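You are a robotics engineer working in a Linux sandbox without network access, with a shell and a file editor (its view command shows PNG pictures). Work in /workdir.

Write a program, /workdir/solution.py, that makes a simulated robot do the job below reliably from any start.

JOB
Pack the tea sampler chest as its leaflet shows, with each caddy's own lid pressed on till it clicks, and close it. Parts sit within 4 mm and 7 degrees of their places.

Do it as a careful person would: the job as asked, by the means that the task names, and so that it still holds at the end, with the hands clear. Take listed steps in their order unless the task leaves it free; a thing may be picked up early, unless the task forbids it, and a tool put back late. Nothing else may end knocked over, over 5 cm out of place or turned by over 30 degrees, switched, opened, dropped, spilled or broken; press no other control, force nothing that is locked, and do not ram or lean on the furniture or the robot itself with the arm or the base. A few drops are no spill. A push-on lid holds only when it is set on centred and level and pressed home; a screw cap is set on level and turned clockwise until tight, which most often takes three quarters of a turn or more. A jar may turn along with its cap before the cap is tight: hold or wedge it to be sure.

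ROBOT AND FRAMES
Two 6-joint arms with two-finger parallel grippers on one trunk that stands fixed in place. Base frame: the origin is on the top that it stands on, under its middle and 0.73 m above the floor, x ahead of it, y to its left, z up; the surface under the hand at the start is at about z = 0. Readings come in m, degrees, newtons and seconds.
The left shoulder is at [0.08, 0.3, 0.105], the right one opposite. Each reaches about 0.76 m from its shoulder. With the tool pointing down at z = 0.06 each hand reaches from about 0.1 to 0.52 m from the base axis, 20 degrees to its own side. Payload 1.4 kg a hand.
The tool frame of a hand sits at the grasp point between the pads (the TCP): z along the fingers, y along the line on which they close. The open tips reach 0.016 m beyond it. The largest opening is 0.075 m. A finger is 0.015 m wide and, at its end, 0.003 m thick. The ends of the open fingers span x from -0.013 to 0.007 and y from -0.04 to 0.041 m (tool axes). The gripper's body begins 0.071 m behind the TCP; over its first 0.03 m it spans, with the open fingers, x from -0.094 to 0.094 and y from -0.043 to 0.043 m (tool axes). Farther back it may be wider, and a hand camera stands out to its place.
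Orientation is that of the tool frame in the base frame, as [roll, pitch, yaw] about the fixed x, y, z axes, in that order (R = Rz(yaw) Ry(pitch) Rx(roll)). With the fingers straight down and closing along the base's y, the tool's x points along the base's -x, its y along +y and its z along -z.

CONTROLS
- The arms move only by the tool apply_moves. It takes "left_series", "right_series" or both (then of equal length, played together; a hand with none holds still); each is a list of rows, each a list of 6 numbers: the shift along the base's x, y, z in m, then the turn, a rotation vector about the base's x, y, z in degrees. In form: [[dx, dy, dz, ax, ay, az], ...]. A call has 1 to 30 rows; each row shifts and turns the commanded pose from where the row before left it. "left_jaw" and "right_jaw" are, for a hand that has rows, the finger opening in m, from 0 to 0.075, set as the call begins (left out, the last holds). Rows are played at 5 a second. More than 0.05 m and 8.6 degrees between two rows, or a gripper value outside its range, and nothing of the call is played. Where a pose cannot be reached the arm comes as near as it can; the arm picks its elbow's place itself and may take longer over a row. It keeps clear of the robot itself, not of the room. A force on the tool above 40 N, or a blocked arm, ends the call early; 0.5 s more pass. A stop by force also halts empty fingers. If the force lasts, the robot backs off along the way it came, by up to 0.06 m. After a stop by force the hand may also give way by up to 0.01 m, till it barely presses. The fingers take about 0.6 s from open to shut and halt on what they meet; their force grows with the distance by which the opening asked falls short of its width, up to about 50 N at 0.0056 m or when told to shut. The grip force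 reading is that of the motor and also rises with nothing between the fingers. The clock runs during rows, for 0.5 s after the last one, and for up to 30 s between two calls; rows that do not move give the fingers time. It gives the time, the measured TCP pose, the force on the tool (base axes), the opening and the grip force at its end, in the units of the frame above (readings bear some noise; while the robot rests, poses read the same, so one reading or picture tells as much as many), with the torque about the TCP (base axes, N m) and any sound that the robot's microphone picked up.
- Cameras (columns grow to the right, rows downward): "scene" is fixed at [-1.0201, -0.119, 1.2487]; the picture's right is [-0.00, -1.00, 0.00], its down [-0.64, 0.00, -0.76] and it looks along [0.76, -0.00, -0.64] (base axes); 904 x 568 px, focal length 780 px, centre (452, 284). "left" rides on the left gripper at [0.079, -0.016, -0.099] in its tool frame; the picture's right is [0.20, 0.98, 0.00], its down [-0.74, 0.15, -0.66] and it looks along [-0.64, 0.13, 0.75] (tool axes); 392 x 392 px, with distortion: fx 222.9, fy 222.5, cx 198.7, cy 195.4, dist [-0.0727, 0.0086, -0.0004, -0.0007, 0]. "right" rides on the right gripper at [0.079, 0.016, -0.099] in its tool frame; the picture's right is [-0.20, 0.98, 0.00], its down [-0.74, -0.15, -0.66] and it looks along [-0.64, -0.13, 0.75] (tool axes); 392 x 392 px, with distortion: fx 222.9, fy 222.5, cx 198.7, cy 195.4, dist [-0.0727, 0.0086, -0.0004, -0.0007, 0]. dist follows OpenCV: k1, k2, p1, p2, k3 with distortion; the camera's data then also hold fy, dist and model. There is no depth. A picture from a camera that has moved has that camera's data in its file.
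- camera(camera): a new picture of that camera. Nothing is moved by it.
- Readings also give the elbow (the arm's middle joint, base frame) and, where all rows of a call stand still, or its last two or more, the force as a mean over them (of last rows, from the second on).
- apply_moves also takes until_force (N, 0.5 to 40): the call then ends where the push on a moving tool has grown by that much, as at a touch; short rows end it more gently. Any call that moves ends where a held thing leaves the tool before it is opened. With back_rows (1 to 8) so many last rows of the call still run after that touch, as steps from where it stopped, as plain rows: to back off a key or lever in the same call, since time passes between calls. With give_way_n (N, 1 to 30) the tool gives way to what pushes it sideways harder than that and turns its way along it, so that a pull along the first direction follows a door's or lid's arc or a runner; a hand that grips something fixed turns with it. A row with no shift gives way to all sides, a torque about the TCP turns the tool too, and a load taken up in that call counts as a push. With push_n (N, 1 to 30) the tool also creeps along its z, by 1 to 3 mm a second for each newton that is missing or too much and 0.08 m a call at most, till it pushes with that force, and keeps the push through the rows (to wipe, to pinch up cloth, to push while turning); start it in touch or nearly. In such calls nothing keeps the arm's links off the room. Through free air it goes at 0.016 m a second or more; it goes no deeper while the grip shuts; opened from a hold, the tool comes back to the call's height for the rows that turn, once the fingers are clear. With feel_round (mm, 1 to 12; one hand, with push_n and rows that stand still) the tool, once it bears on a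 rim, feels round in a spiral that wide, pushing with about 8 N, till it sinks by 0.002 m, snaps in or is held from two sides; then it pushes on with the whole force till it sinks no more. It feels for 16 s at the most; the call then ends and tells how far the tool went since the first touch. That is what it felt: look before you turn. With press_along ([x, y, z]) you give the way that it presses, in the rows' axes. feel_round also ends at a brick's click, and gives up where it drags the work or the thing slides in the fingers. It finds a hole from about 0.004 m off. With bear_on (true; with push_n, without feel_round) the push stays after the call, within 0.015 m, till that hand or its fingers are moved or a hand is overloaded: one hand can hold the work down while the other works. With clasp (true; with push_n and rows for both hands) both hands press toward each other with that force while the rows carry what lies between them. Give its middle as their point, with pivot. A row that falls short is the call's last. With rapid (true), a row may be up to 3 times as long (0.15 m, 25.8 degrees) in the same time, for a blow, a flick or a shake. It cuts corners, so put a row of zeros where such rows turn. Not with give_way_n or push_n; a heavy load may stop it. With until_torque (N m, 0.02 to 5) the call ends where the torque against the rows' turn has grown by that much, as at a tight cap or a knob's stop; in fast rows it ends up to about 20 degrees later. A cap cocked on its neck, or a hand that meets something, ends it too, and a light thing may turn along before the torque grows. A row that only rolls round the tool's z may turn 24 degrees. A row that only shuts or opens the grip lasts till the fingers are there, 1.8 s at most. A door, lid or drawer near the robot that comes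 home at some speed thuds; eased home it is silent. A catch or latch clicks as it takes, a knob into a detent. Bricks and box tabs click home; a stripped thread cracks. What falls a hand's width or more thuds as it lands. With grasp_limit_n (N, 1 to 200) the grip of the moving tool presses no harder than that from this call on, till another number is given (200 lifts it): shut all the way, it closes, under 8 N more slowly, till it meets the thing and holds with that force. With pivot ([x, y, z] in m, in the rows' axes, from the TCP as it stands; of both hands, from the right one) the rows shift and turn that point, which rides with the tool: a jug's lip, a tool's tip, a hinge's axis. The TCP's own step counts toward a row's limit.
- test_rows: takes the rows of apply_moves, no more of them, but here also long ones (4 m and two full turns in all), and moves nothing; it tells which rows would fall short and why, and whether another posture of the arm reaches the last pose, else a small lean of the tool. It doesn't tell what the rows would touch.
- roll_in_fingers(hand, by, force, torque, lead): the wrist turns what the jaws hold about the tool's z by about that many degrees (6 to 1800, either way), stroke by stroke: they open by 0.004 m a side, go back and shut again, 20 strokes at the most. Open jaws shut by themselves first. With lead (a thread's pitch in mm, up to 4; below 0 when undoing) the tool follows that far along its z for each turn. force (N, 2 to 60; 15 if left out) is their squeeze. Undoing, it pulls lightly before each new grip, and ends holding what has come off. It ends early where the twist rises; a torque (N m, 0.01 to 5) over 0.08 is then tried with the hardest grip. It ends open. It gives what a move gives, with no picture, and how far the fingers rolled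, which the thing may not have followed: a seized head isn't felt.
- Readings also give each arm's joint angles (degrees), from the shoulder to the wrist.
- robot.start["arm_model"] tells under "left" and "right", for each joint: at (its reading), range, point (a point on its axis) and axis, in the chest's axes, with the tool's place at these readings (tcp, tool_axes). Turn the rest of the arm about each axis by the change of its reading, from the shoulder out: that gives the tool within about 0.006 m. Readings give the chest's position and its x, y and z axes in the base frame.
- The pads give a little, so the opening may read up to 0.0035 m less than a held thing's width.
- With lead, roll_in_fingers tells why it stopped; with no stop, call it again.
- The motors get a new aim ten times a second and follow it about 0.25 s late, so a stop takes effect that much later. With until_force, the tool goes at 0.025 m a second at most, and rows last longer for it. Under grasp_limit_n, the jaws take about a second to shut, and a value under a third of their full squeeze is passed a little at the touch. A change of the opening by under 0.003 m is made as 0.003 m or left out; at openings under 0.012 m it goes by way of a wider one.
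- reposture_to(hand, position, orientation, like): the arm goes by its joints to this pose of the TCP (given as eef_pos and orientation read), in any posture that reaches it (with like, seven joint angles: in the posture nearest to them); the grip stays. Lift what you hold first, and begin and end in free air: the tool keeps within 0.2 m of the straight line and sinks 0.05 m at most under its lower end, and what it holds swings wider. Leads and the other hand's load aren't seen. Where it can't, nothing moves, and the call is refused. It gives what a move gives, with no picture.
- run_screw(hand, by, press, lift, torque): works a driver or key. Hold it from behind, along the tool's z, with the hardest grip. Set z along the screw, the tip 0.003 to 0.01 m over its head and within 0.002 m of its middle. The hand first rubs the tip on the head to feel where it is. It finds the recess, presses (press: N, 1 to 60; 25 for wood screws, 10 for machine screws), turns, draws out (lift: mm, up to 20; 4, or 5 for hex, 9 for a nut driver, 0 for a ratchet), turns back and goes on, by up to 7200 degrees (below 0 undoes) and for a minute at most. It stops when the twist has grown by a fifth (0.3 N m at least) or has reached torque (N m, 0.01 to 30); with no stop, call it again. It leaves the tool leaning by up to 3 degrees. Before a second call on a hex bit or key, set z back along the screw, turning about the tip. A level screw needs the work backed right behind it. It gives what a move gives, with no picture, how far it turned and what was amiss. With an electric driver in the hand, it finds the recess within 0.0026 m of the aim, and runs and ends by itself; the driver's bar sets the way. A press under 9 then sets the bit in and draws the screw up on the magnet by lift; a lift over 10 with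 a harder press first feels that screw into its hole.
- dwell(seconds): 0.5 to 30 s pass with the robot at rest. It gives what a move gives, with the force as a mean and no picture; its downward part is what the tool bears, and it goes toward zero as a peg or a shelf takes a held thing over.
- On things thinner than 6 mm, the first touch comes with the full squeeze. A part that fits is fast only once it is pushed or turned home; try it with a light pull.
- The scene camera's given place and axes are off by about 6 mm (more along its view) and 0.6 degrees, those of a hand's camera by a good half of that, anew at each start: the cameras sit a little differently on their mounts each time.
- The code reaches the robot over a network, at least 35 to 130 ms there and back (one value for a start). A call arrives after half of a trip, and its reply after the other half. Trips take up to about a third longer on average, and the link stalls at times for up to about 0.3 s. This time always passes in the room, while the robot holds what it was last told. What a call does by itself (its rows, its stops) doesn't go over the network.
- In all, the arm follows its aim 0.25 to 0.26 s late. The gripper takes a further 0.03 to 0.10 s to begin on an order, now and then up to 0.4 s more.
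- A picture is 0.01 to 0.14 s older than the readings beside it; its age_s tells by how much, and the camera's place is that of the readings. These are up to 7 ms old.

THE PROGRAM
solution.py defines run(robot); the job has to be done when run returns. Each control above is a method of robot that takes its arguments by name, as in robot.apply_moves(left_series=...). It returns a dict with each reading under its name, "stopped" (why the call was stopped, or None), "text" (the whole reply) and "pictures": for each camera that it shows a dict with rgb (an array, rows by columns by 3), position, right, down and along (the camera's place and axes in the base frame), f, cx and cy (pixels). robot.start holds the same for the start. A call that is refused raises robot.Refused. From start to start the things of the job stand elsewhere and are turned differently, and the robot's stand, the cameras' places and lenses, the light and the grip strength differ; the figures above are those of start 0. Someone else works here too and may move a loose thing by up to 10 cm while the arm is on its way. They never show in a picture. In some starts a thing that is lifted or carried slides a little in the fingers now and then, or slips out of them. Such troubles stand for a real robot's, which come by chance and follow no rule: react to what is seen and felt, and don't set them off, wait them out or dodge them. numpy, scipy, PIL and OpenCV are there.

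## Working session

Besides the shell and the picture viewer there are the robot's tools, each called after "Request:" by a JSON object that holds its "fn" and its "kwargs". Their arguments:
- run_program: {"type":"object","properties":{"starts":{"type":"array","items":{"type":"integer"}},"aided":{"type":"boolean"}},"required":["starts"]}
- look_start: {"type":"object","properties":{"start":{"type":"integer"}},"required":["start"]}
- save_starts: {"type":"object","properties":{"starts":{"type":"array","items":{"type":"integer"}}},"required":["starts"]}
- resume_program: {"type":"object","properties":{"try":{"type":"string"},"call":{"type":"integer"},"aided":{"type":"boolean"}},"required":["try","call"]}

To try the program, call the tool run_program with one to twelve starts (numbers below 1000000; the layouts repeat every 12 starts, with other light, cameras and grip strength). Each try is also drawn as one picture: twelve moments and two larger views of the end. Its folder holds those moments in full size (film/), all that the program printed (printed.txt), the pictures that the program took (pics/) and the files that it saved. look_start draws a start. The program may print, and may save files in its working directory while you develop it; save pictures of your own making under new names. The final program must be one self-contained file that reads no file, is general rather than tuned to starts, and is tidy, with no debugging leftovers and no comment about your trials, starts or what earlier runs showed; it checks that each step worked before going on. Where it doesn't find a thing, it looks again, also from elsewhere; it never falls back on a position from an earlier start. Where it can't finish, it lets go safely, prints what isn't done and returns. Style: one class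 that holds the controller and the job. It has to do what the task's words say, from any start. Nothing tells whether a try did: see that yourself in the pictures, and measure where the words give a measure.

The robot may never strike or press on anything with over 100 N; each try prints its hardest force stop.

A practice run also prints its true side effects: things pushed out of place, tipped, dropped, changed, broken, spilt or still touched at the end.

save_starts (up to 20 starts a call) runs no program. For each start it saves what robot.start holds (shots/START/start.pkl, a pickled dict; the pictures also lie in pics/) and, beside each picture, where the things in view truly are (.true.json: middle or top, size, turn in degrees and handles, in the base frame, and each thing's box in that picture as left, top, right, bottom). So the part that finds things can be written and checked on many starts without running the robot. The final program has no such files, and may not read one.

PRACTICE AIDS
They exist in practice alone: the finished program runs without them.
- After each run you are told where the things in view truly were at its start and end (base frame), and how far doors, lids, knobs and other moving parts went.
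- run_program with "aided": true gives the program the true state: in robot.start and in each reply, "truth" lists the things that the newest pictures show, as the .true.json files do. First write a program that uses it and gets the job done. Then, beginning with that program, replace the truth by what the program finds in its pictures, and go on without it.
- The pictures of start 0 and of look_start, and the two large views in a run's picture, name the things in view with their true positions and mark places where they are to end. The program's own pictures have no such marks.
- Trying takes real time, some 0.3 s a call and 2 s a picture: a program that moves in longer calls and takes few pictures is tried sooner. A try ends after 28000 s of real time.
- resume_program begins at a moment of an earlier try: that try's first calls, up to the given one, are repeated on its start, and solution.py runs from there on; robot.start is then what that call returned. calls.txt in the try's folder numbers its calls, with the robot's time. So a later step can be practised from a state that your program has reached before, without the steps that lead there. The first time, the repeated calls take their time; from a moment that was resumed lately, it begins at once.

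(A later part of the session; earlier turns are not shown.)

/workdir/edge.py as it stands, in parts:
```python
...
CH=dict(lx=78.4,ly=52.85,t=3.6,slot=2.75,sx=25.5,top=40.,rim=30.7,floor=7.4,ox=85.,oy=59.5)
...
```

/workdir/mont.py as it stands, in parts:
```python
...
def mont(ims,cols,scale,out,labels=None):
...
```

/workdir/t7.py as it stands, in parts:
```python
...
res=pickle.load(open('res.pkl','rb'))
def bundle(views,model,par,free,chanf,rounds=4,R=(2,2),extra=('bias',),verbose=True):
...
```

```bash
cd /workdir && cat edge.py && cat t7.py && cat vis.py && cat mont.py
```

```text
from vis import *
from scipy.ndimage import map_coordinates
MM=1e-3; BIAS=.24
def seg(a,b,bright,step=3.):
    a=np.array(a,float); b=np.array(b,float); L=np.linalg.norm(b-a); n=max(1,int((L-2)/step))
    s=(1+(np.arange(n)+.5)*(L-2)/n)/L
    return np.c_[(a+np.outer(s,b-a))*MM,np.tile((b-a)/L,(n,1)),np.tile(bright,(n,1))]
def rect(x0,x1,y0,y1,z,s=1,step=3.):
    return np.vstack([seg((x0,y0,z),(x1,y0,z),(0,s,0),step),seg((x0,y1,z),(x1,y1,z),(0,-s,0),step),seg((x0,y0,z),(x0,y1,z),(s,0,0),step),seg((x1,y0,z),(x1,y1,z),(-s,0,0),step)])
def hidden(P,eye,boxes):
    if len(boxes)==0: return np.zeros(len(P),bool)
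    B=np.array(boxes,float).reshape(-1,3,2)*MM; d=(eye-P)[:,None,:]; d=np.where(np.abs(d)<1e-9,1e-9,d)
    t0=(B[None,:,:,0]+1.5e-4-P[:,None])/d; t1=(B[None,:,:,1]-1.5e-4-P[:,None])/d
    return (np.maximum(np.minimum(t0,t1).max(2),0)<np.maximum(t0,t1).min(2)).any(1)
def search(pic,chan,mask,M,E,R):
    """M object->camera"""
    P=ap(M,E[:,:3]); u=proj(pic,P); t=proj(pic,ap(M,E[:,:3]+1e-3*E[:,3:6]))-u; b=proj(pic,ap(M,E[:,:3]+1e-3*E[:,6:9]))-u
    t/=np.linalg.norm(t,axis=1)[:,None]+1e-9; n=np.c_[-t[:,1],t[:,0]]; sg=np.sign((n*b).sum(1)); n*=np.where(sg==0,1,sg)[:,None]
    H,W=chan.shape[:2]
    ok=(P[:,2]>.02)&(u[:,0]>3)&(u[:,0]<W-4)&(u[:,1]>3)&(u[:,1]<H-4)
    if mask is not None: ok[ok]=~mask[u[ok,1].astype(int),u[ok,0].astype(int)]
    s=np.arange(-R-1,R+1.01,.5)
    G=u[:,None,None]+s[None,:,None,None]*n[:,None,None]+np.array([-1.5,0,1.5])[None,None,:,None]*t[:,None,None]
    G=G.reshape(len(u),-1,2).astype(np.float32)
    v=cv2.remap(chan,G[...,0],G[...,1],cv2.INTER_CUBIC,borderMode=cv2.BORDER_REPLICATE).reshape(len(u),len(s),3).mean(2)
    g=(v[:,3:]-v[:,:-3])/1.5; s=(s[3:]+s[:-3])/2
    g=np.where(sg[:,None]==0,np.abs(g),g)
    peak=(g[:,1:-1]>=g[:,:-2])&(g[:,1:-1]>=g[:,2:])
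    k=np.argmax(np.where(peak,g[:,1:-1]*np.exp(-.5*(s[1:-1]/R)**2),-1e9),1)+1; i=np.arange(len(u))
    a,c,d=g[i,k-1],g[i,k],g[i,k+1]
    off=s[k]+.25*(a-d)/np.minimum(a-2*c+d,-1e-9)
    good=ok&peak[i,k-1]&(c>2)
    return u+(off+BIAS*abs(sg))[:,None]*n,n,np.where(good,np.minimum(c/8,1),0),ok
def fit(pic,chan,mask,M,E,boxes,radii=(8,5,3,2,2),prior=None):
    M0=M
    for R in radii:
        vis=~hidden(E[:,:3],inv(M)[:3,3],boxes); Ev=E[vis]
        tgt,n,w,ok=search(pic,chan,mask,M,Ev,R)
        for it in range(4):
            f=lambda M:((proj(pic,ap(M,Ev[:,:3]))-tgt)*n).sum(1)
            r=np.where(w>0,f(M),0); J=np.array([(f(M@se3(np.eye(6)[j]*1e-5))-f(M))/1e-5 for j in range(6)]).T; J[w==0]=0
            ww=w/(1+(r/(R*.2))**2)
            A=J.T@(J*ww[:,None]); b=-J.T@(ww*r)
            if prior is not None: A+=np.diag(prior); b-=prior*log6(inv(M0)@M)
            M=M@se3(np.linalg.solve(A+1e-3*np.eye(6),b))
    return M,dict(idx=np.nonzero(vis)[0],tgt=tgt,n=n,w=w,r=r,ok=ok,A=A,frac=((w>0)&(abs(r)<.8)).sum()/max(ok.sum(),1))
def lum(pic): return cv2.GaussianBlur(pic['rgb'].astype(np.float32)@np.float32([.3,.5,.2]),(0,0),.6)
def draw(pic,M,E,boxes,scale=2,info=None,im=None,col=(0,255,0)):
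    if im is None: im=cv2.resize(pic['rgb'][:,:,::-1],None,fx=scale,fy=scale,interpolation=cv2.INTER_CUBIC)
    vis=~hidden(E[:,:3],inv(M)[:3,3],boxes); P=ap(M,E[vis,:3]); u=(proj(pic,P)+.5)*scale-.5
    for k,p in enumerate(u):
        if P[k,2]>0.01 and abs(p).max()<5000: cv2.circle(im,(int(p[0]*16),int(p[1]*16)),10,col,-1,cv2.LINE_AA,4)
    return im
def gripmask(pic):
    im=cv2.GaussianBlur(pic['rgb'],(0,0),1.5).astype(int)
    m=((im.max(2)-im.min(2)<20)&(im.max(2)<100)).astype(np.uint8)
    n,l=cv2.connectedComponents(m); m=(l==l[330,200]).astype(np.uint8)
    return cv2.dilate(m,np.ones((9,9)))>0
CH=dict(lx=78.4,ly=52.85,t=3.6,slot=2.75,sx=25.5,top=40.,rim=30.7,floor=7.4,ox=85.,oy=59.5)
def chest(lx,ly,t,slot,sx,top,rim,floor,ox,oy):
    E=[];B=[(-ox,ox,-oy,oy,0,floor),(-ox,-lx,-oy,oy,0,rim),(lx,ox,-oy,oy,0,rim),(-ox,ox,-oy,-ly,0,rim),(-ox,ox,ly,oy,0,rim)]
    ix,iy=lx-t,ly-t
    for s in (-1,1):
        for a,b,na,nb in [(-lx,-sx-slot,40,0),(-sx+slot,sx-slot,0,0),(sx+slot,lx,0,0)]:
            B.append((a,b,*sorted((s*iy,s*ly)),floor,top))
        for a,b in [(-ly,-slot),(slot,ly)]: B.append((*sorted((s*ix,s*lx)),a,b,floor,top))
    def sg(a,b,br,n): 
        a=np.array(a,float);b=np.array(b,float); s=(np.arange(n)+1)/(n+1)
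        E.append(np.c_[(a+np.outer(s,b-a))*MM,np.tile((b-a)/np.linalg.norm(b-a),(n,1)),np.tile(br,(n,1))])
    for s in (-1,1):
        for a,b in [(-ix,-sx-slot),(-sx+slot,sx-slot),(sx+slot,ix)]:
            sg((a,s*ly,top),(b,s*ly,top),(0,-s,0),12); sg((a,s*iy,top),(b,s*iy,top),(0,s,0),12); sg((a,s*iy,floor),(b,s*iy,floor),(0,0,1),6)
        for a,b in [(-iy,-slot),(slot,iy)]:
            sg((s*lx,a,top),(s*lx,b,top),(-s,0,0),12); sg((s*ix,a,top),(s*ix,b,top),(s,0,0),12); sg((s*ix,a,floor),(s*ix,b,floor),(0,0,1),6)
        for d in (-1,1):
            for c in (-sx,sx):
                sg((c+d*slot,s*iy,floor),(c+d*slot,s*iy,top),(d,0,0),6); sg((c+d*slot,s*iy,top),(c+d*slot,s*ly,top),(d,0,0),1)
            sg((s*ix,d*slot,floor),(s*ix,d*slot,top),(0,d,0),6); sg((s*ix,d*slot,top),(s*lx,d*slot,top),(0,d,0),1)
            sg((s*ox,d*oy,0),(s*ox,d*oy,rim),(s,d,0),6)
        for z in (0,rim):
            sg((-ox,s*oy,z),(ox,s*oy,z),(0,s,0),25); sg((s*ox,-oy,z),(s*ox,oy,z),(s,0,0),18)
    return np.vstack(E),B
from edge import *
import pickle
res=pickle.load(open('res.pkl','rb'))
def bundle(views,model,par,free,chanf,rounds=4,R=(2,2),extra=('bias',),verbose=True):
    par=dict(par); ex={k:0. for k in extra}
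    for rd in range(rounds):
        E,B=model(**par); S=0; sb=0; tot=[]
        dE=[(model(**{**par,k:par[k]+.01})[0][:,:3]-E[:,:3]) for k in free]
        for v in views:
            p=v['pic']
            if 'ch' not in v: v['ch']=chanf(p); v['mask']=gripmask(p)
            M,info=fit(p,v['ch'],v['mask'],v['M'],E,B,R); v['M']=M; v['frac']=info['frac']
            i=info['idx']; P=E[i,:3]; n=info['n']; g=info['w']>0
            f=lambda M,P,p=p:((proj(p,ap(M,P))-info['tgt'])*n).sum(1)[g]
            r0=f(M,P); r=r0+ex.get('bias',0); w=info['w'][g]/(1+(r/.4)**2)
            Jp=np.array([(f(M@se3(np.eye(6)[j]*1e-5),P)-r0)/1e-5 for j in range(6)]).T
            cols=[(f(M,P+d[i])-r0)/.01 for d in dE]
            for k in extra:
                if k=='bias': cols.append(np.ones(g.sum()))
                else: cols.append((f(M,P,{**p,k:p[k]+.01,**({'fy':p['fy']+.01} if k=='f' else {})})-r0)/.01)
            Jd=np.array(cols).T
            App=Jp.T@(Jp*w[:,None])+1e-3*np.eye(6); Apd=Jp.T@(Jd*w[:,None]); K=np.linalg.solve(App,Apd)
            S=S+Jd.T@(Jd*w[:,None])-Apd.T@K; sb=sb+Jd.T@(w*r)-K.T@(Jp.T@(w*r)); tot.append(r)
        d=-np.linalg.solve(S+1e-3*np.eye(len(sb)),sb)
        for k,x in zip(free,d): par[k]+=x
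        for k,x in zip(extra,d[len(free):]): ex[k]=ex[k]+x if k=='bias' else x
        if verbose and rd>=rounds-2: print({k:round(float(v),2) for k,v in {**par,**ex}.items()},'mad',np.median(abs(np.concatenate(tot))).round(3),np.mean([v['frac'] for v in views]).round(2))
    return par
if __name__=='__main__':
  out={}
  for s in res:
    views=[dict(r=r,pic=p,M=M) for r,p,M in res[s][:16] if not (s==2 and r is res[2][12][0])]
    bundle(views,chest,CH,[k for k in CH if k not in('top','ox')],lum,6,extra=('bias','f','cx','cy'))
import numpy as np,cv2
from scipy.spatial.transform import Rotation as Rot
np.set_printoptions(precision=3,suppress=True,linewidth=170)
def T(R=np.eye(3),p=(0,0,0)):
    M=np.eye(4); M[:3,:3]=R; M[:3,3]=p; return M
def se3(v): return T(Rot.from_rotvec(v[3:]).as_matrix(),v[:3])
def log6(M): return np.r_[M[:3,3],Rot.from_matrix(M[:3,:3]).as_rotvec()]
def planar(x,y,yaw,z=0): return se3(np.array([x,y,z,0,0,yaw]))
inv=np.linalg.inv
def ap(M,P): return P@M[:3,:3].T+M[:3,3]
def camT(p):
    R=np.c_[p['right'],p['down'],p['along']]; u,_,v=np.linalg.svd(R); return T(u@v,p['position'])
def fixpic(p):
    p=dict(p); p["cx"]-=.5; p["cy"]-=.5; return p
def proj(p,P):
    x=P[...,0]/P[...,2]; y=P[...,1]/P[...,2]
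    k1,k2,p1,p2,k3=p.get('dist',np.zeros(5)); r=np.minimum(x*x+y*y,4); d=1+k1*r+k2*r*r
    return np.stack([p['f']*(x*d+2*p1*x*y+p2*(r+2*x*x))+p['cx'],p.get('fy',p['f'])*(y*d+p1*(r+2*y*y)+2*p2*x*y)+p['cy']],-1)
def rays(p,uv):
    K=np.array([[p['f'],0,p['cx']],[0,p.get('fy',p['f']),p['cy']],[0,0,1]])
    n=cv2.undistortPointsIter(np.array(uv,float).reshape(-1,1,2),K,np.array(p.get('dist',np.zeros(5)),float),None,None,(3,30,1e-8)).reshape(-1,2)
    return np.c_[n,np.ones(len(n))]
PTS=np.array([[.06,-.3,0],[.08,-.3,.105],[.08,-.3,.369],[.325,-.3,.429],[.325,-.3,.355],[.325,-.3,.32]])
AX=np.array([[0,0,1],[0,1,0],[0,1,0],[0,1,0],[-1,0,0],[0,0,-1.]])
REF=np.radians([0,0,90,90,90,0])
def fk(q,hand='right',jac=False):
    M=np.eye(4); J=[]
    P=PTS.copy(); A=AX.copy()
    if hand=='left': P[:,1]*=-1; A[[0,4,5]]*=-1
    for j in range(6):
        J.append((M[:3,:3]@A[j],ap(M,P[j])))
        R=cv2.Rodrigues(A[j]*(q[j]-REF[j]))[0]; M=M@T(R,P[j]-R@P[j])
    M=M@T(np.diag([-1.,1,-1]),[.281,P[0,1],.1887])
    if jac: return M,np.array([np.r_[np.cross(a,M[:3,3]-p),a] for a,p in J]).T
    return M
def ik(M,q,hand='right'):
    q=np.array(q,float)
    for i in range(30):
        F,J=fk(q,hand,True); e=np.r_[M[:3,3]-F[:3,3],Rot.from_matrix(M[:3,:3]@F[:3,:3].T).as_rotvec()]
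        q+=np.linalg.solve(J.T@J+1e-7*np.eye(6),J.T@e)
        if np.abs(e).max()<1e-7: break
    return q
def tcpT(r,h='right'): return T(Rot.from_euler('xyz',r[h+'_orientation'],degrees=True).as_matrix(),r[h+'_eef_pos'])
def joints(r,h='right'): return np.radians(np.array(r[h+'_joint angles'])[[0,1,3,4,5,6]])
def bestq(r,h='right'):
    q0=joints(r,h); M=tcpT(r,h); F,J=fk(q0,h,True)
    e=np.r_[M[:3,3]-F[:3,3],Rot.from_matrix(M[:3,:3]@F[:3,:3].T).as_rotvec()]
    w=np.r_[[1/1e-4]*3,[1/5e-4]*3]
    A=np.vstack([J*w[:,None],np.eye(6)/5e-4]); b=np.r_[e*w,np.zeros(6)]
    return q0+np.linalg.lstsq(A,b,rcond=None)[0]
import sys,cv2,numpy as np,glob
def mont(ims,cols,scale,out,labels=None):
    L=[]
    for i,im in enumerate(ims):
        if isinstance(im,str):
            lab=im.split('/')[-1]; im=cv2.imread(im)
        else: lab=labels[i] if labels else str(i)
        im=cv2.resize(im,None,fx=scale,fy=scale,interpolation=cv2.INTER_CUBIC if scale>1 else cv2.INTER_AREA)
        cv2.putText(im,lab,(4,im.shape[0]-6),0,0.5,(255,255,255),1)
        L.append(im)
    h=max(i.shape[0] for i in L); w=max(i.shape[1] for i in L)
    L=[cv2.copyMakeBorder(i,0,h-i.shape[0],0,w-i.shape[1],0) for i in L]
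    while len(L)%cols: L.append(np.zeros_like(L[0]))
    cv2.imwrite(out,np.vstack([np.hstack(L[i:i+cols]) for i in range(0,len(L),cols)]))
if __name__=='__main__':
    mont(sys.argv[4:],int(sys.argv[2]),float(sys.argv[3]),sys.argv[1])
```

```bash
cd /workdir && python3 -c "
import pickle,numpy as np
log,tr=pickle.load(open('runs/006_start5/log.pkl','rb'))
print(len(log)); print([ (i,l[0][:14]) for i,l in enumerate(log)])
print(type(tr))
print(tr if isinstance(tr,list) else tr)
print({k:(v if k!='rgb' else v.shape) for k,v in log[0][4].items()})
" | cut -c1-3500; ls runs runs/006_start5 | head -30
```

```text
37
[(0, 'chest'), (1, 'chest'), (2, 'chest'), (3, 'chest'), (4, 'small yellow c'), (5, 'small yellow c'), (6, 'small yellow c'), (7, 'small yellow c'), (8, 'small black ca'), (9, 'small black ca'), (10, 'small black ca'), (11, 'small black ca'), (12, 'small red cadd'), (13, 'small red cadd'), (14, 'small red cadd'), (15, 'small red cadd'), (16, 'rack'), (17, 'rack'), (18, 'rack'), (19, 'rack'), (20, 'chest'), (21, 'cover'), (22, 'cover'), (23, 'cover'), (24, 'cover'), (25, 'cover'), (26, 'purple caddy l'), (27, 'purple caddy l'), (28, 'purple caddy l'), (29, 'purple caddy l'), (30, 'green caddy li'), (31, 'green caddy li'), (32, 'green caddy li'), (33, 'green caddy li'), (34, 'fingers'), (35, 'fingers'), (36, 'fingers')]
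<class 'dict'>
{'sampler chest': {'name': 'sampler chest', 'centre': [0.337, -0.238, 0.02], 'size': [0.17, 0.119, 0.04], 'yaw': -54.0, 'tilt': 0, 'foot_top_z': [0.0, 0.04]}, 'long divider': {'name': 'long divider', 'centre': [0.177, -0.116, 0.022], 'size': [0.156, 0.004, 0.034], 'yaw': -62.0, 'tilt': 0, 'foot_top_z': [0.005, 0.039]}, 'short divider': {'name': 'short divider', 'centre': [0.148, -0.132, 0.022], 'size': [0.104, 0.004, 0.034], 'yaw': -62.0, 'tilt': 0, 'foot_top_z': [0.005, 0.039]}, 'small red caddy': {'name': 'small red caddy', 'centre': [0.281, 0.021, 0.028], 'size': [0.044, 0.044, 0.055], 'yaw': -49.0, 'tilt': 0, 'foot_top_z': [0.0, 0.055]}, 'small yellow caddy': {'name': 'small yellow caddy', 'centre': [0.259, -0.084, 0.028], 'size': [0.044, 0.044, 0.055], 'yaw': -42.0, 'tilt': 0, 'foot_top_z': [0.0, 0.055]}, 'small green caddy': {'name': 'small green caddy', 'centre': [0.248, 0.142, 0.028], 'size': [0.044, 0.044, 0.055], 'yaw': -60.0, 'tilt': 0, 'foot_top_z': [0.0, 0.055]}, 'small blue caddy': {'name': 'small blue caddy', 'centre': [0.164, 0.076, 0.028], 'size': [0.044, 0.044, 0.055], 'yaw': -27.0, 'tilt': 0, 'foot_top_z': [0.0, 0.055]}, 'small purple caddy': {'name': 'small purple caddy', 'centre': [0.359, -0.104, 0.028], 'size': [0.044, 0.044, 0.055], 'yaw': -47.0, 'tilt': 0, 'foot_top_z': [0.0, 0.055]}, 'small black caddy': {'name': 'small black caddy', 'centre': [0.222, -0.028, 0.028], 'size': [0.044, 0.044, 0.055], 'yaw': -36.0, 'tilt': 0, 'foot_top_z': [0.0, 0.055]}, 'glazed chest lid': {'name': 'glazed chest lid', 'centre': [0.573, -0.334, 0.033], 'size': [0.17, 0.119, 0.066], 'yaw': -52.0, 'tilt': 0, 'foot_top_z': [0.0, 0.066]}, 'red caddy lid': {'name': 'red caddy lid', 'centre': [0.404, -0.515, 0.007], 'size': [0.04, 0.04, 0.014], 'yaw': -78.0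, 'tilt': 0, 'foot_top_z': [0.0, 0.014]}, 'yellow caddy lid': {'name': 'yellow caddy lid', 'centre': [0.538, -0.476, 0.007], 'size': [0.04, 0.04, 0.014], 'yaw': -51.0, 'tilt': 0, 'foot_top_z': [0.0, 0.014]}, 'green caddy lid': {'name': 'green caddy lid', 'centre': [0.344, -0.425, 0.007], 'size': [0.04, 0.04, 0.014], 'yaw': -62.0, 'tilt': 0, 'foot_top_z': [0.0, 0.014]}, 'blue caddy lid': {'name': 'blue caddy lid', 'centre': [0.479, -0.404, 0.007], 'size': [0.04, 0.04, 0.014], 'yaw': -53.0, 'tilt': 0, 'foot_top_z': [0.0, 0.014]}, 'purple caddy lid': {'name': 'purple caddy lid', 'centre': [0.44, -0.45, 0.007], 'size': [0.04, 0.04, 0.014], 'yaw': -52.0, 'tilt': 0, 'foot_top_z': [0.0, 0.014]}}
{'position': array([ 0.2447, -0.2385,  0.2289]), 'right': array([-0.0121,  0.9999,  0.0055]), 'down': array([0.7583, 0.0056, 0.6519]), 'along': array([ 0.6518,  0.0121, -0.7583]), 'f': 222.9, 'cx': 198.7, 'cy': 195.4, 'fy': 222.5, 'dist': array([-0.0727,  0.0086, -0.0004, -0.0007,  0.    ]), 'model': 'radial', 'age_s': 0.028, 'rgb': (392, 392, 3)}
runs:
002_start1
003_start1
004_start1
004_start2
004_start6
005_start1
006_start5
007_start5

runs/006_start5:
calls.txt
film
film.png
log.pkl
pics
printed.txt
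solution.py
```

View /workdir/start0/pics/000_scene.png

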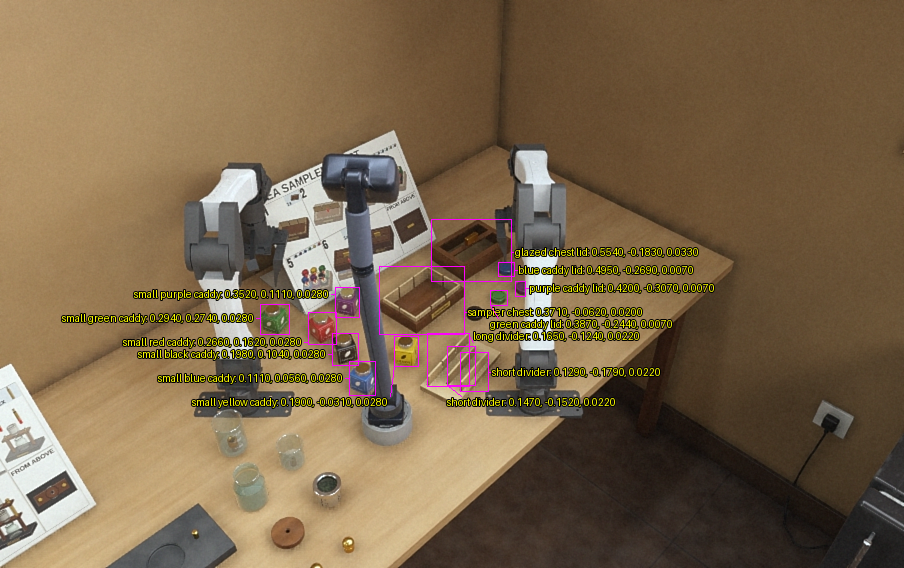

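```bash
cd /workdir && python3 -c "
import pickle,numpy as np,cv2
from mont import mont
log,tr=pickle.load(open('runs/006_start5/log.pkl','rb'))
I=lambda i:log[i][4]['rgb'][:300,:,::-1].copy()
idx=list(range(4,16)); mont([I(i) for i in idx],4,1.0,'v/a.png',[str(i) for i in idx])
idx=list(range(16,20))+list(range(21,25))+list(range(26,30)); mont([I(i) for i in idx],4,1.0,'v/b.png',[str(i) for i in idx])
"
```

```text
(no output)
```

View /workdir/v/a.png

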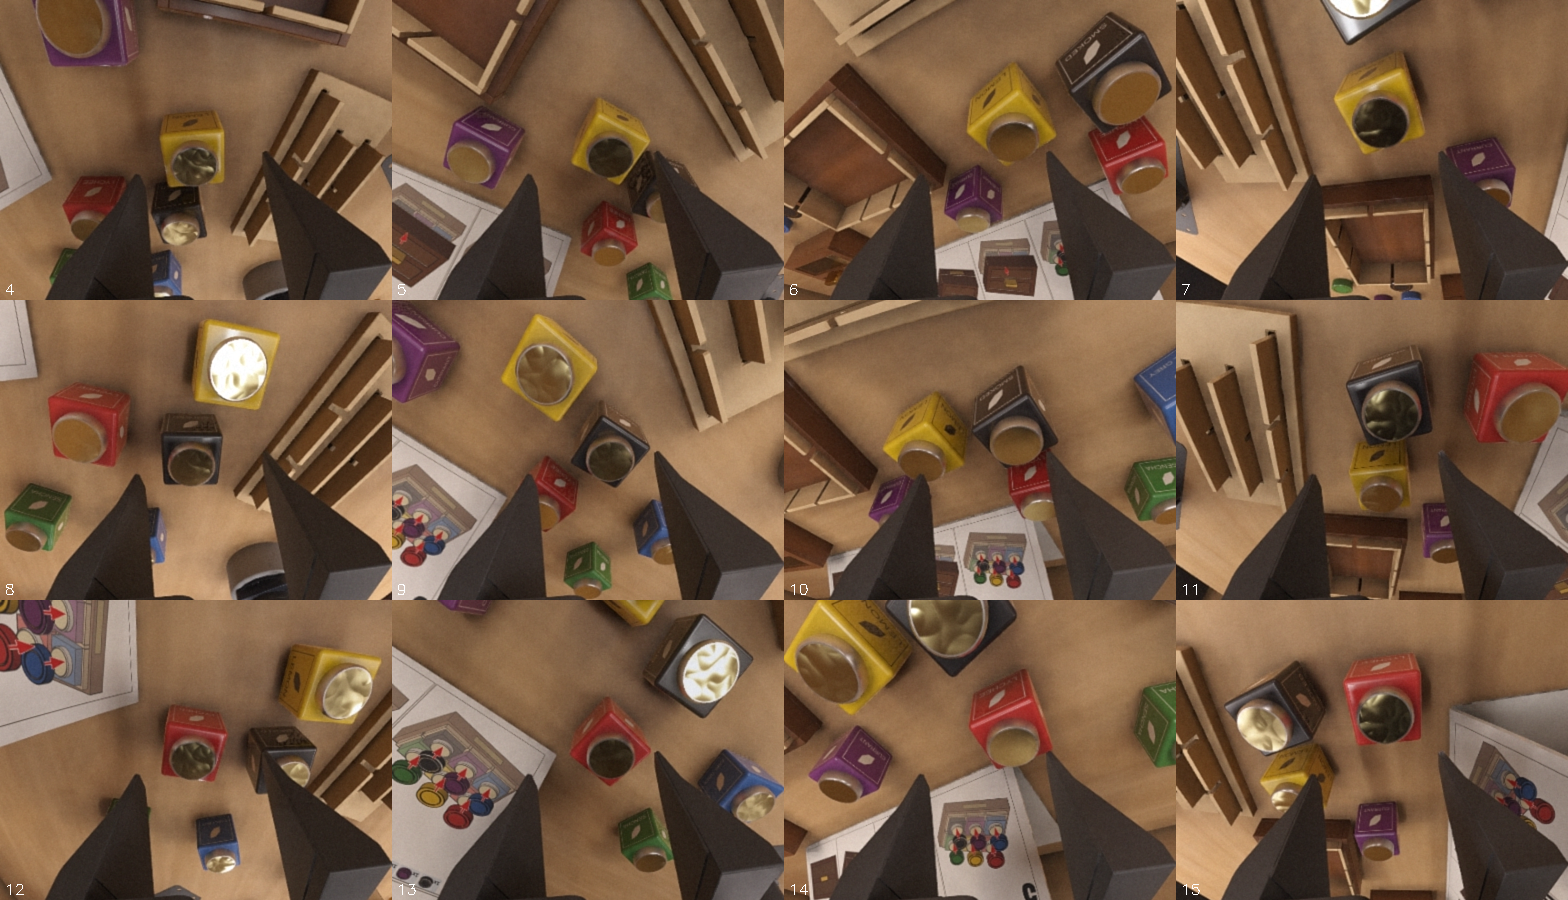

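View /workdir/v/b.png

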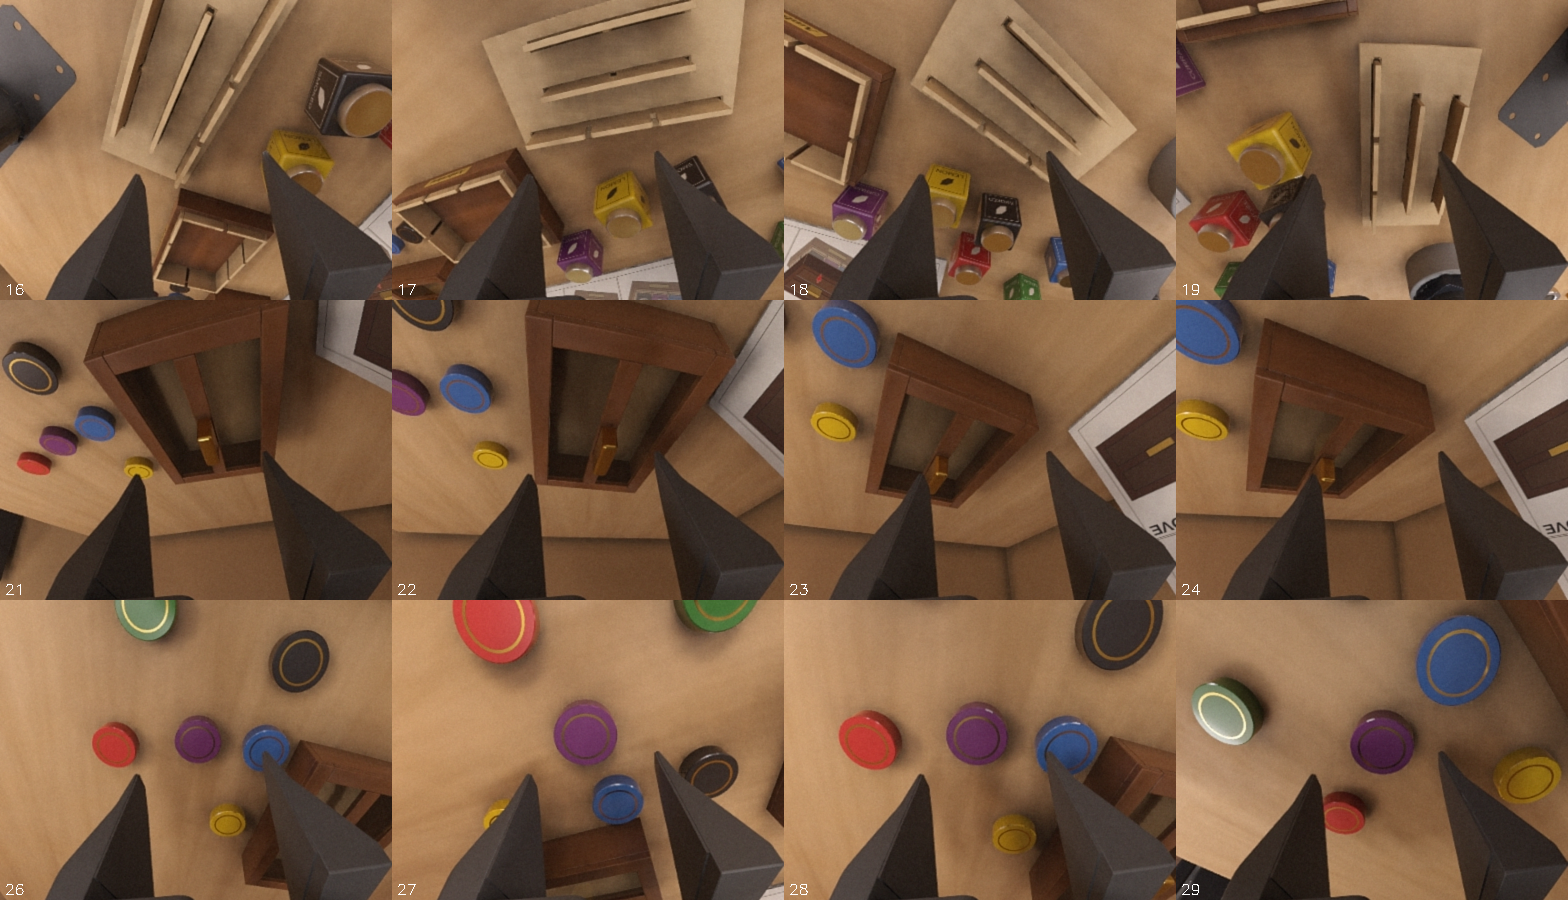

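```bash
cd /workdir && python3 -c "
import pickle,numpy as np,cv2,glob,json
from mont import mont
log,tr=pickle.load(open('runs/006_start5/log.pkl','rb'))
def C(i,x,y,r=65): 
    im=cv2.copyMakeBorder(log[i][4]['rgb'][:,:,::-1],r,r,r,r,0); return im[y:y+2*r,x:x+2*r].copy()
ims=[C(4,195,150),C(5,222,140),C(6,228,112),C(7,205,105),C(6,330,72),C(10,228,115),C(11,210,92),C(14,70,55),C(14,228,118),C(15,208,100),C(27,194,135),C(29,283,60)]
mont(ims,4,2.8,'v/a.png')
for s in range(12):
    d={}
    for f in glob.glob(f'shots/{s}/pics/*.true.json'):
        j=json.load(open(f)); 
        L=j if isinstance(j,list) else j.get('things',j)
        for t in L: d[t['name']+str(t['centre'][0]) if 'short' in t['name'] else t['name']]=t
    print(s,[ (k.split()[-2][:3]+k.split()[-1][:3],t['yaw']) for k,t in d.items() if 'caddy lid' not in k])
"
```

```text
0 [('samche', -41.0), ('londiv', -34.0), ('shodiv', -34.0), ('shodiv', -34.0), ('redcad', -49.0), ('yelcad', -11.0), ('grecad', -24.0), ('blucad', -30.0), ('purcad', -18.0), ('blacad', -68.0), ('chelid', -46.0)]
1 [('samche', -34.0), ('londiv', -20.0), ('shodiv', -20.0), ('shodiv', -20.0), ('redcad', -53.0), ('yelcad', -12.0), ('grecad', -23.0), ('blucad', -67.0), ('purcad', -25.0), ('blacad', -30.0), ('chelid', -47.0)]
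2 [('samche', -52.0), ('londiv', -41.0), ('shodiv', -41.0), ('shodiv', -41.0), ('redcad', -47.0), ('yelcad', -44.0), ('grecad', -69.0), ('blucad', -54.0), ('purcad', -67.0), ('blacad', -50.0), ('chelid', -57.0)]
3 [('samche', -34.0), ('londiv', -51.0), ('shodiv', -51.0), ('shodiv', -51.0), ('redcad', -50.0), ('yelcad', -56.0), ('grecad', -25.0), ('blucad', -26.0), ('purcad', -64.0), ('blacad', -47.0), ('chelid', -38.0)]
4 [('samche', -57.0), ('londiv', -43.0), ('shodiv', -43.0), ('shodiv', -43.0), ('redcad', -41.0), ('yelcad', -45.0), ('grecad', -50.0), ('blucad', -52.0), ('purcad', -48.0), ('blacad', -42.0), ('chelid', -51.0)]
5 [('samche', -54.0), ('londiv', -62.0), ('shodiv', -62.0), ('shodiv', -62.0), ('redcad', -49.0), ('yelcad', -42.0), ('grecad', -60.0), ('blucad', -27.0), ('purcad', -47.0), ('blacad', -36.0), ('chelid', -52.0)]
6 [('samche', -59.0), ('londiv', -37.0), ('shodiv', -37.0), ('shodiv', -37.0), ('redcad', -38.0), ('yelcad', -37.0), ('grecad', -44.0), ('blucad', -12.0), ('purcad', -46.0), ('blacad', -70.0), ('chelid', -50.0)]
7 [('samche', -45.0), ('londiv', -54.0), ('shodiv', -54.0), ('shodiv', -54.0), ('redcad', -58.0), ('yelcad', -48.0), ('grecad', -33.0), ('blucad', -28.0), ('purcad', -57.0), ('blacad', -62.0), ('chelid', -36.0)]
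8 [('samche', -72.0), ('londiv', -44.0), ('shodiv', -44.0), ('shodiv', -44.0), ('redcad', -52.0), ('yelcad', -65.0), ('grecad', -46.0), ('blucad', -40.0), ('purcad', -28.0), ('blacad', -48.0), ('chelid', -46.0)]
9 [('samche', -58.0), ('londiv', -52.0), ('shodiv', -52.0), ('shodiv', -52.0), ('redcad', -63.0), ('yelcad', -69.0), ('grecad', -18.0), ('blucad', -63.0), ('purcad', -44.0), ('blacad', -75.0), ('chelid', -42.0)]
10 [('samche', -37.0), ('londiv', -33.0), ('shodiv', -33.0), ('shodiv', -33.0), ('redcad', -45.0), ('yelcad', -66.0), ('grecad', -54.0), ('blucad', -48.0), ('purcad', -51.0), ('blacad', -45.0), ('chelid', -46.0)]
11 [('samche', -35.0), ('londiv', -33.0), ('shodiv', -33.0), ('shodiv', -33.0), ('redcad', -40.0), ('yelcad', -62.0), ('grecad', -37.0), ('blucad', -19.0), ('purcad', -39.0), ('blacad', -73.0), ('chelid', -46.0)]
```

View /workdir/v/a.png

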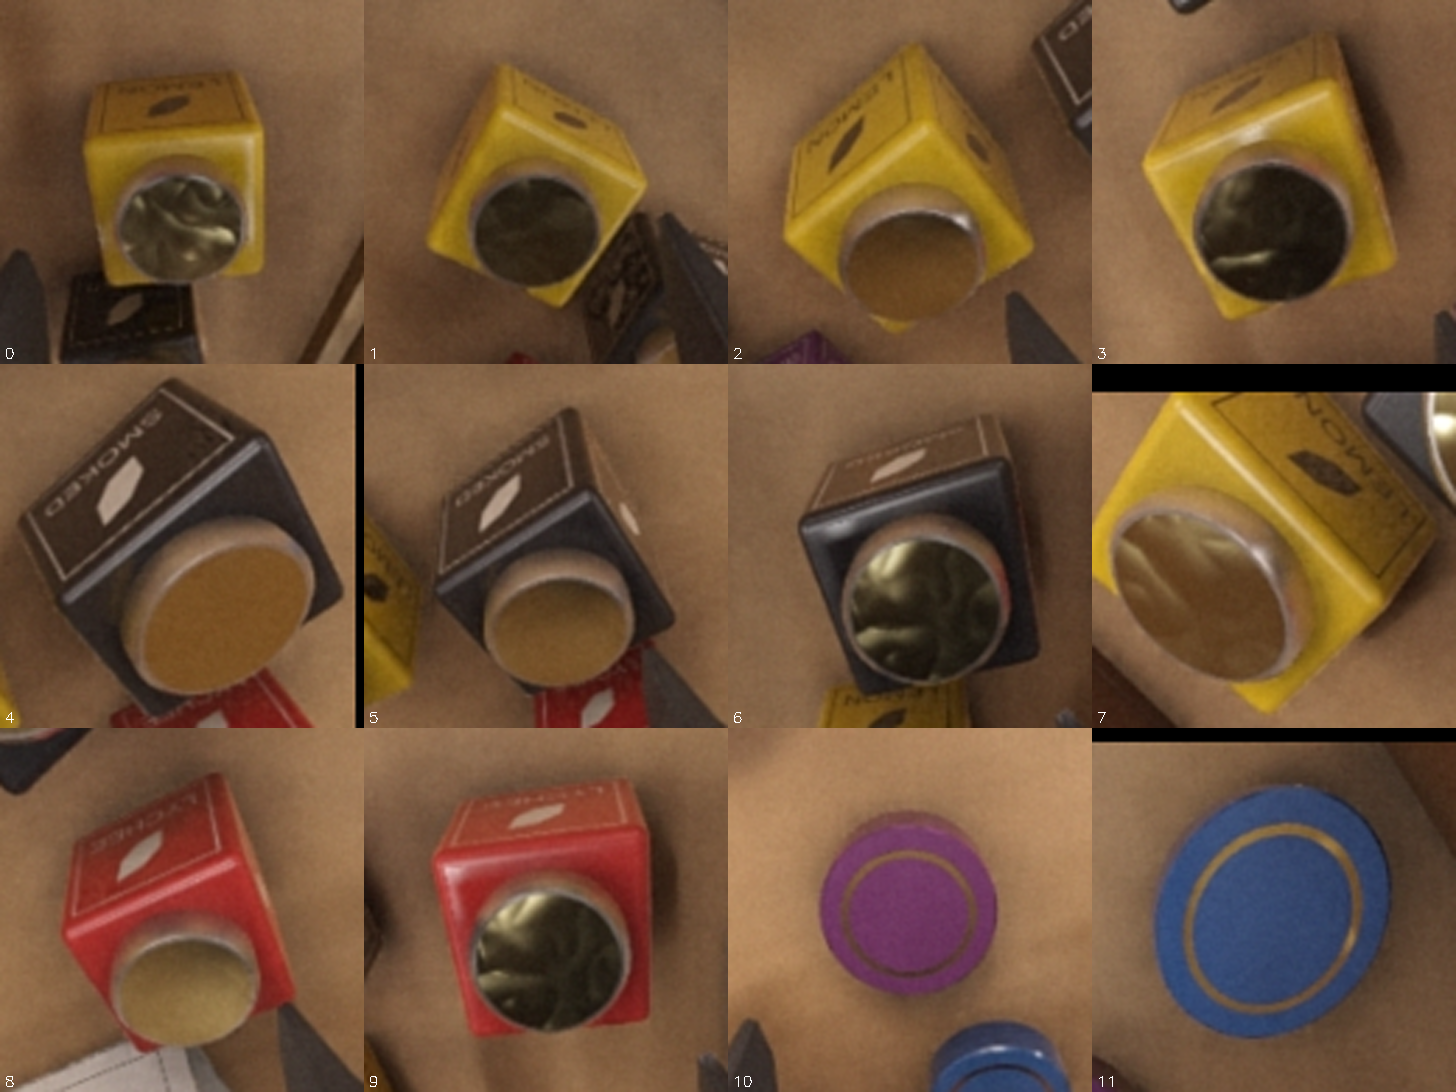

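```bash
cd /workdir && cat > t13.py <<'EOF'
import edge; edge.BIAS=0
from t7 import *
import sys
for g in (1.0,1.6,2.2):
  def ch(p):
    v=(p['rgb'].astype(np.float32)/255)**g@np.float32([.3,.5,.2])
    return cv2.GaussianBlur(v,(0,0),.6)*(255/g/0.45**(g-1))
  for s in res:
    views=[dict(r=r,pic=p,M=M) for r,p,M in res[s][:10]]
    print(g,s,end=' '); bundle(views,chest,CH,['lx','ly','t','slot','rim','floor'],ch,1+1,extra=('bias',))
EOF
python3 t13.py | grep -v "^{" | sed "s/'//g" | cut -c1-200
python3 -c "
import pickle,numpy as np,cv2
from mont import mont
log,tr=pickle.load(open('runs/006_start5/log.pkl','rb'))
def C(i,x,y,r=65): 
    im=cv2.copyMakeBorder(log[i][4]['rgb'][:,:,::-1],r,r,r,r,0); return (255*(im[y:y+2*r,x:x+2*r]/255.)**.7).astype(np.uint8)
ims=[C(21,200,130),C(22,205,135),C(23,150,150),C(17,230,110),C(18,200,120),C(19,210,110)]
mont(ims,3,3.2,'v/a.png')"
```

```text
1.0 1 {lx: 78.39, ly: 52.9, t: 3.64, slot: 2.73, sx: 25.5, top: 40.0, rim: 30.56, floor: 7.33, ox: 85.0, oy: 59.5, bias: -0.15} mad 0.248 0.88
1.0 2 {lx: 78.37, ly: 52.81, t: 3.56, slot: 2.8, sx: 25.5, top: 40.0, rim: 30.73, floor: 7.39, ox: 85.0, oy: 59.5, bias: -0.21} mad 0.242 0.89
1.0 6 {lx: 78.41, ly: 52.85, t: 3.56, slot: 2.8, sx: 25.5, top: 40.0, rim: 30.79, floor: 7.35, ox: 85.0, oy: 59.5, bias: -0.22} mad 0.246 0.88
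1.6 1 {lx: 78.34, ly: 52.84, t: 3.52, slot: 2.79, sx: 25.5, top: 40.0, rim: 30.61, floor: 7.28, ox: 85.0, oy: 59.5, bias: -0.14} mad 0.185 0.86
1.6 2 {lx: 78.34, ly: 52.76, t: 3.48, slot: 2.85, sx: 25.5, top: 40.0, rim: 30.73, floor: 7.32, ox: 85.0, oy: 59.5, bias: -0.19} mad 0.178 0.87
1.6 6 {lx: 78.37, ly: 52.8, t: 3.48, slot: 2.86, sx: 25.5, top: 40.0, rim: 30.78, floor: 7.32, ox: 85.0, oy: 59.5, bias: -0.2} mad 0.192 0.88
2.2 1 {lx: 78.28, ly: 52.77, t: 3.41, slot: 2.85, sx: 25.5, top: 40.0, rim: 30.6, floor: 7.31, ox: 85.0, oy: 59.5, bias: -0.14} mad 0.151 0.81
2.2 2 {lx: 78.3, ly: 52.72, t: 3.41, slot: 2.89, sx: 25.5, top: 40.0, rim: 30.71, floor: 7.31, ox: 85.0, oy: 59.5, bias: -0.17} mad 0.141 0.85
2.2 6 {lx: 78.34, ly: 52.76, t: 3.42, slot: 2.9, sx: 25.5, top: 40.0, rim: 30.78, floor: 7.36, ox: 85.0, oy: 59.5, bias: -0.18} mad 0.152 0.87
```

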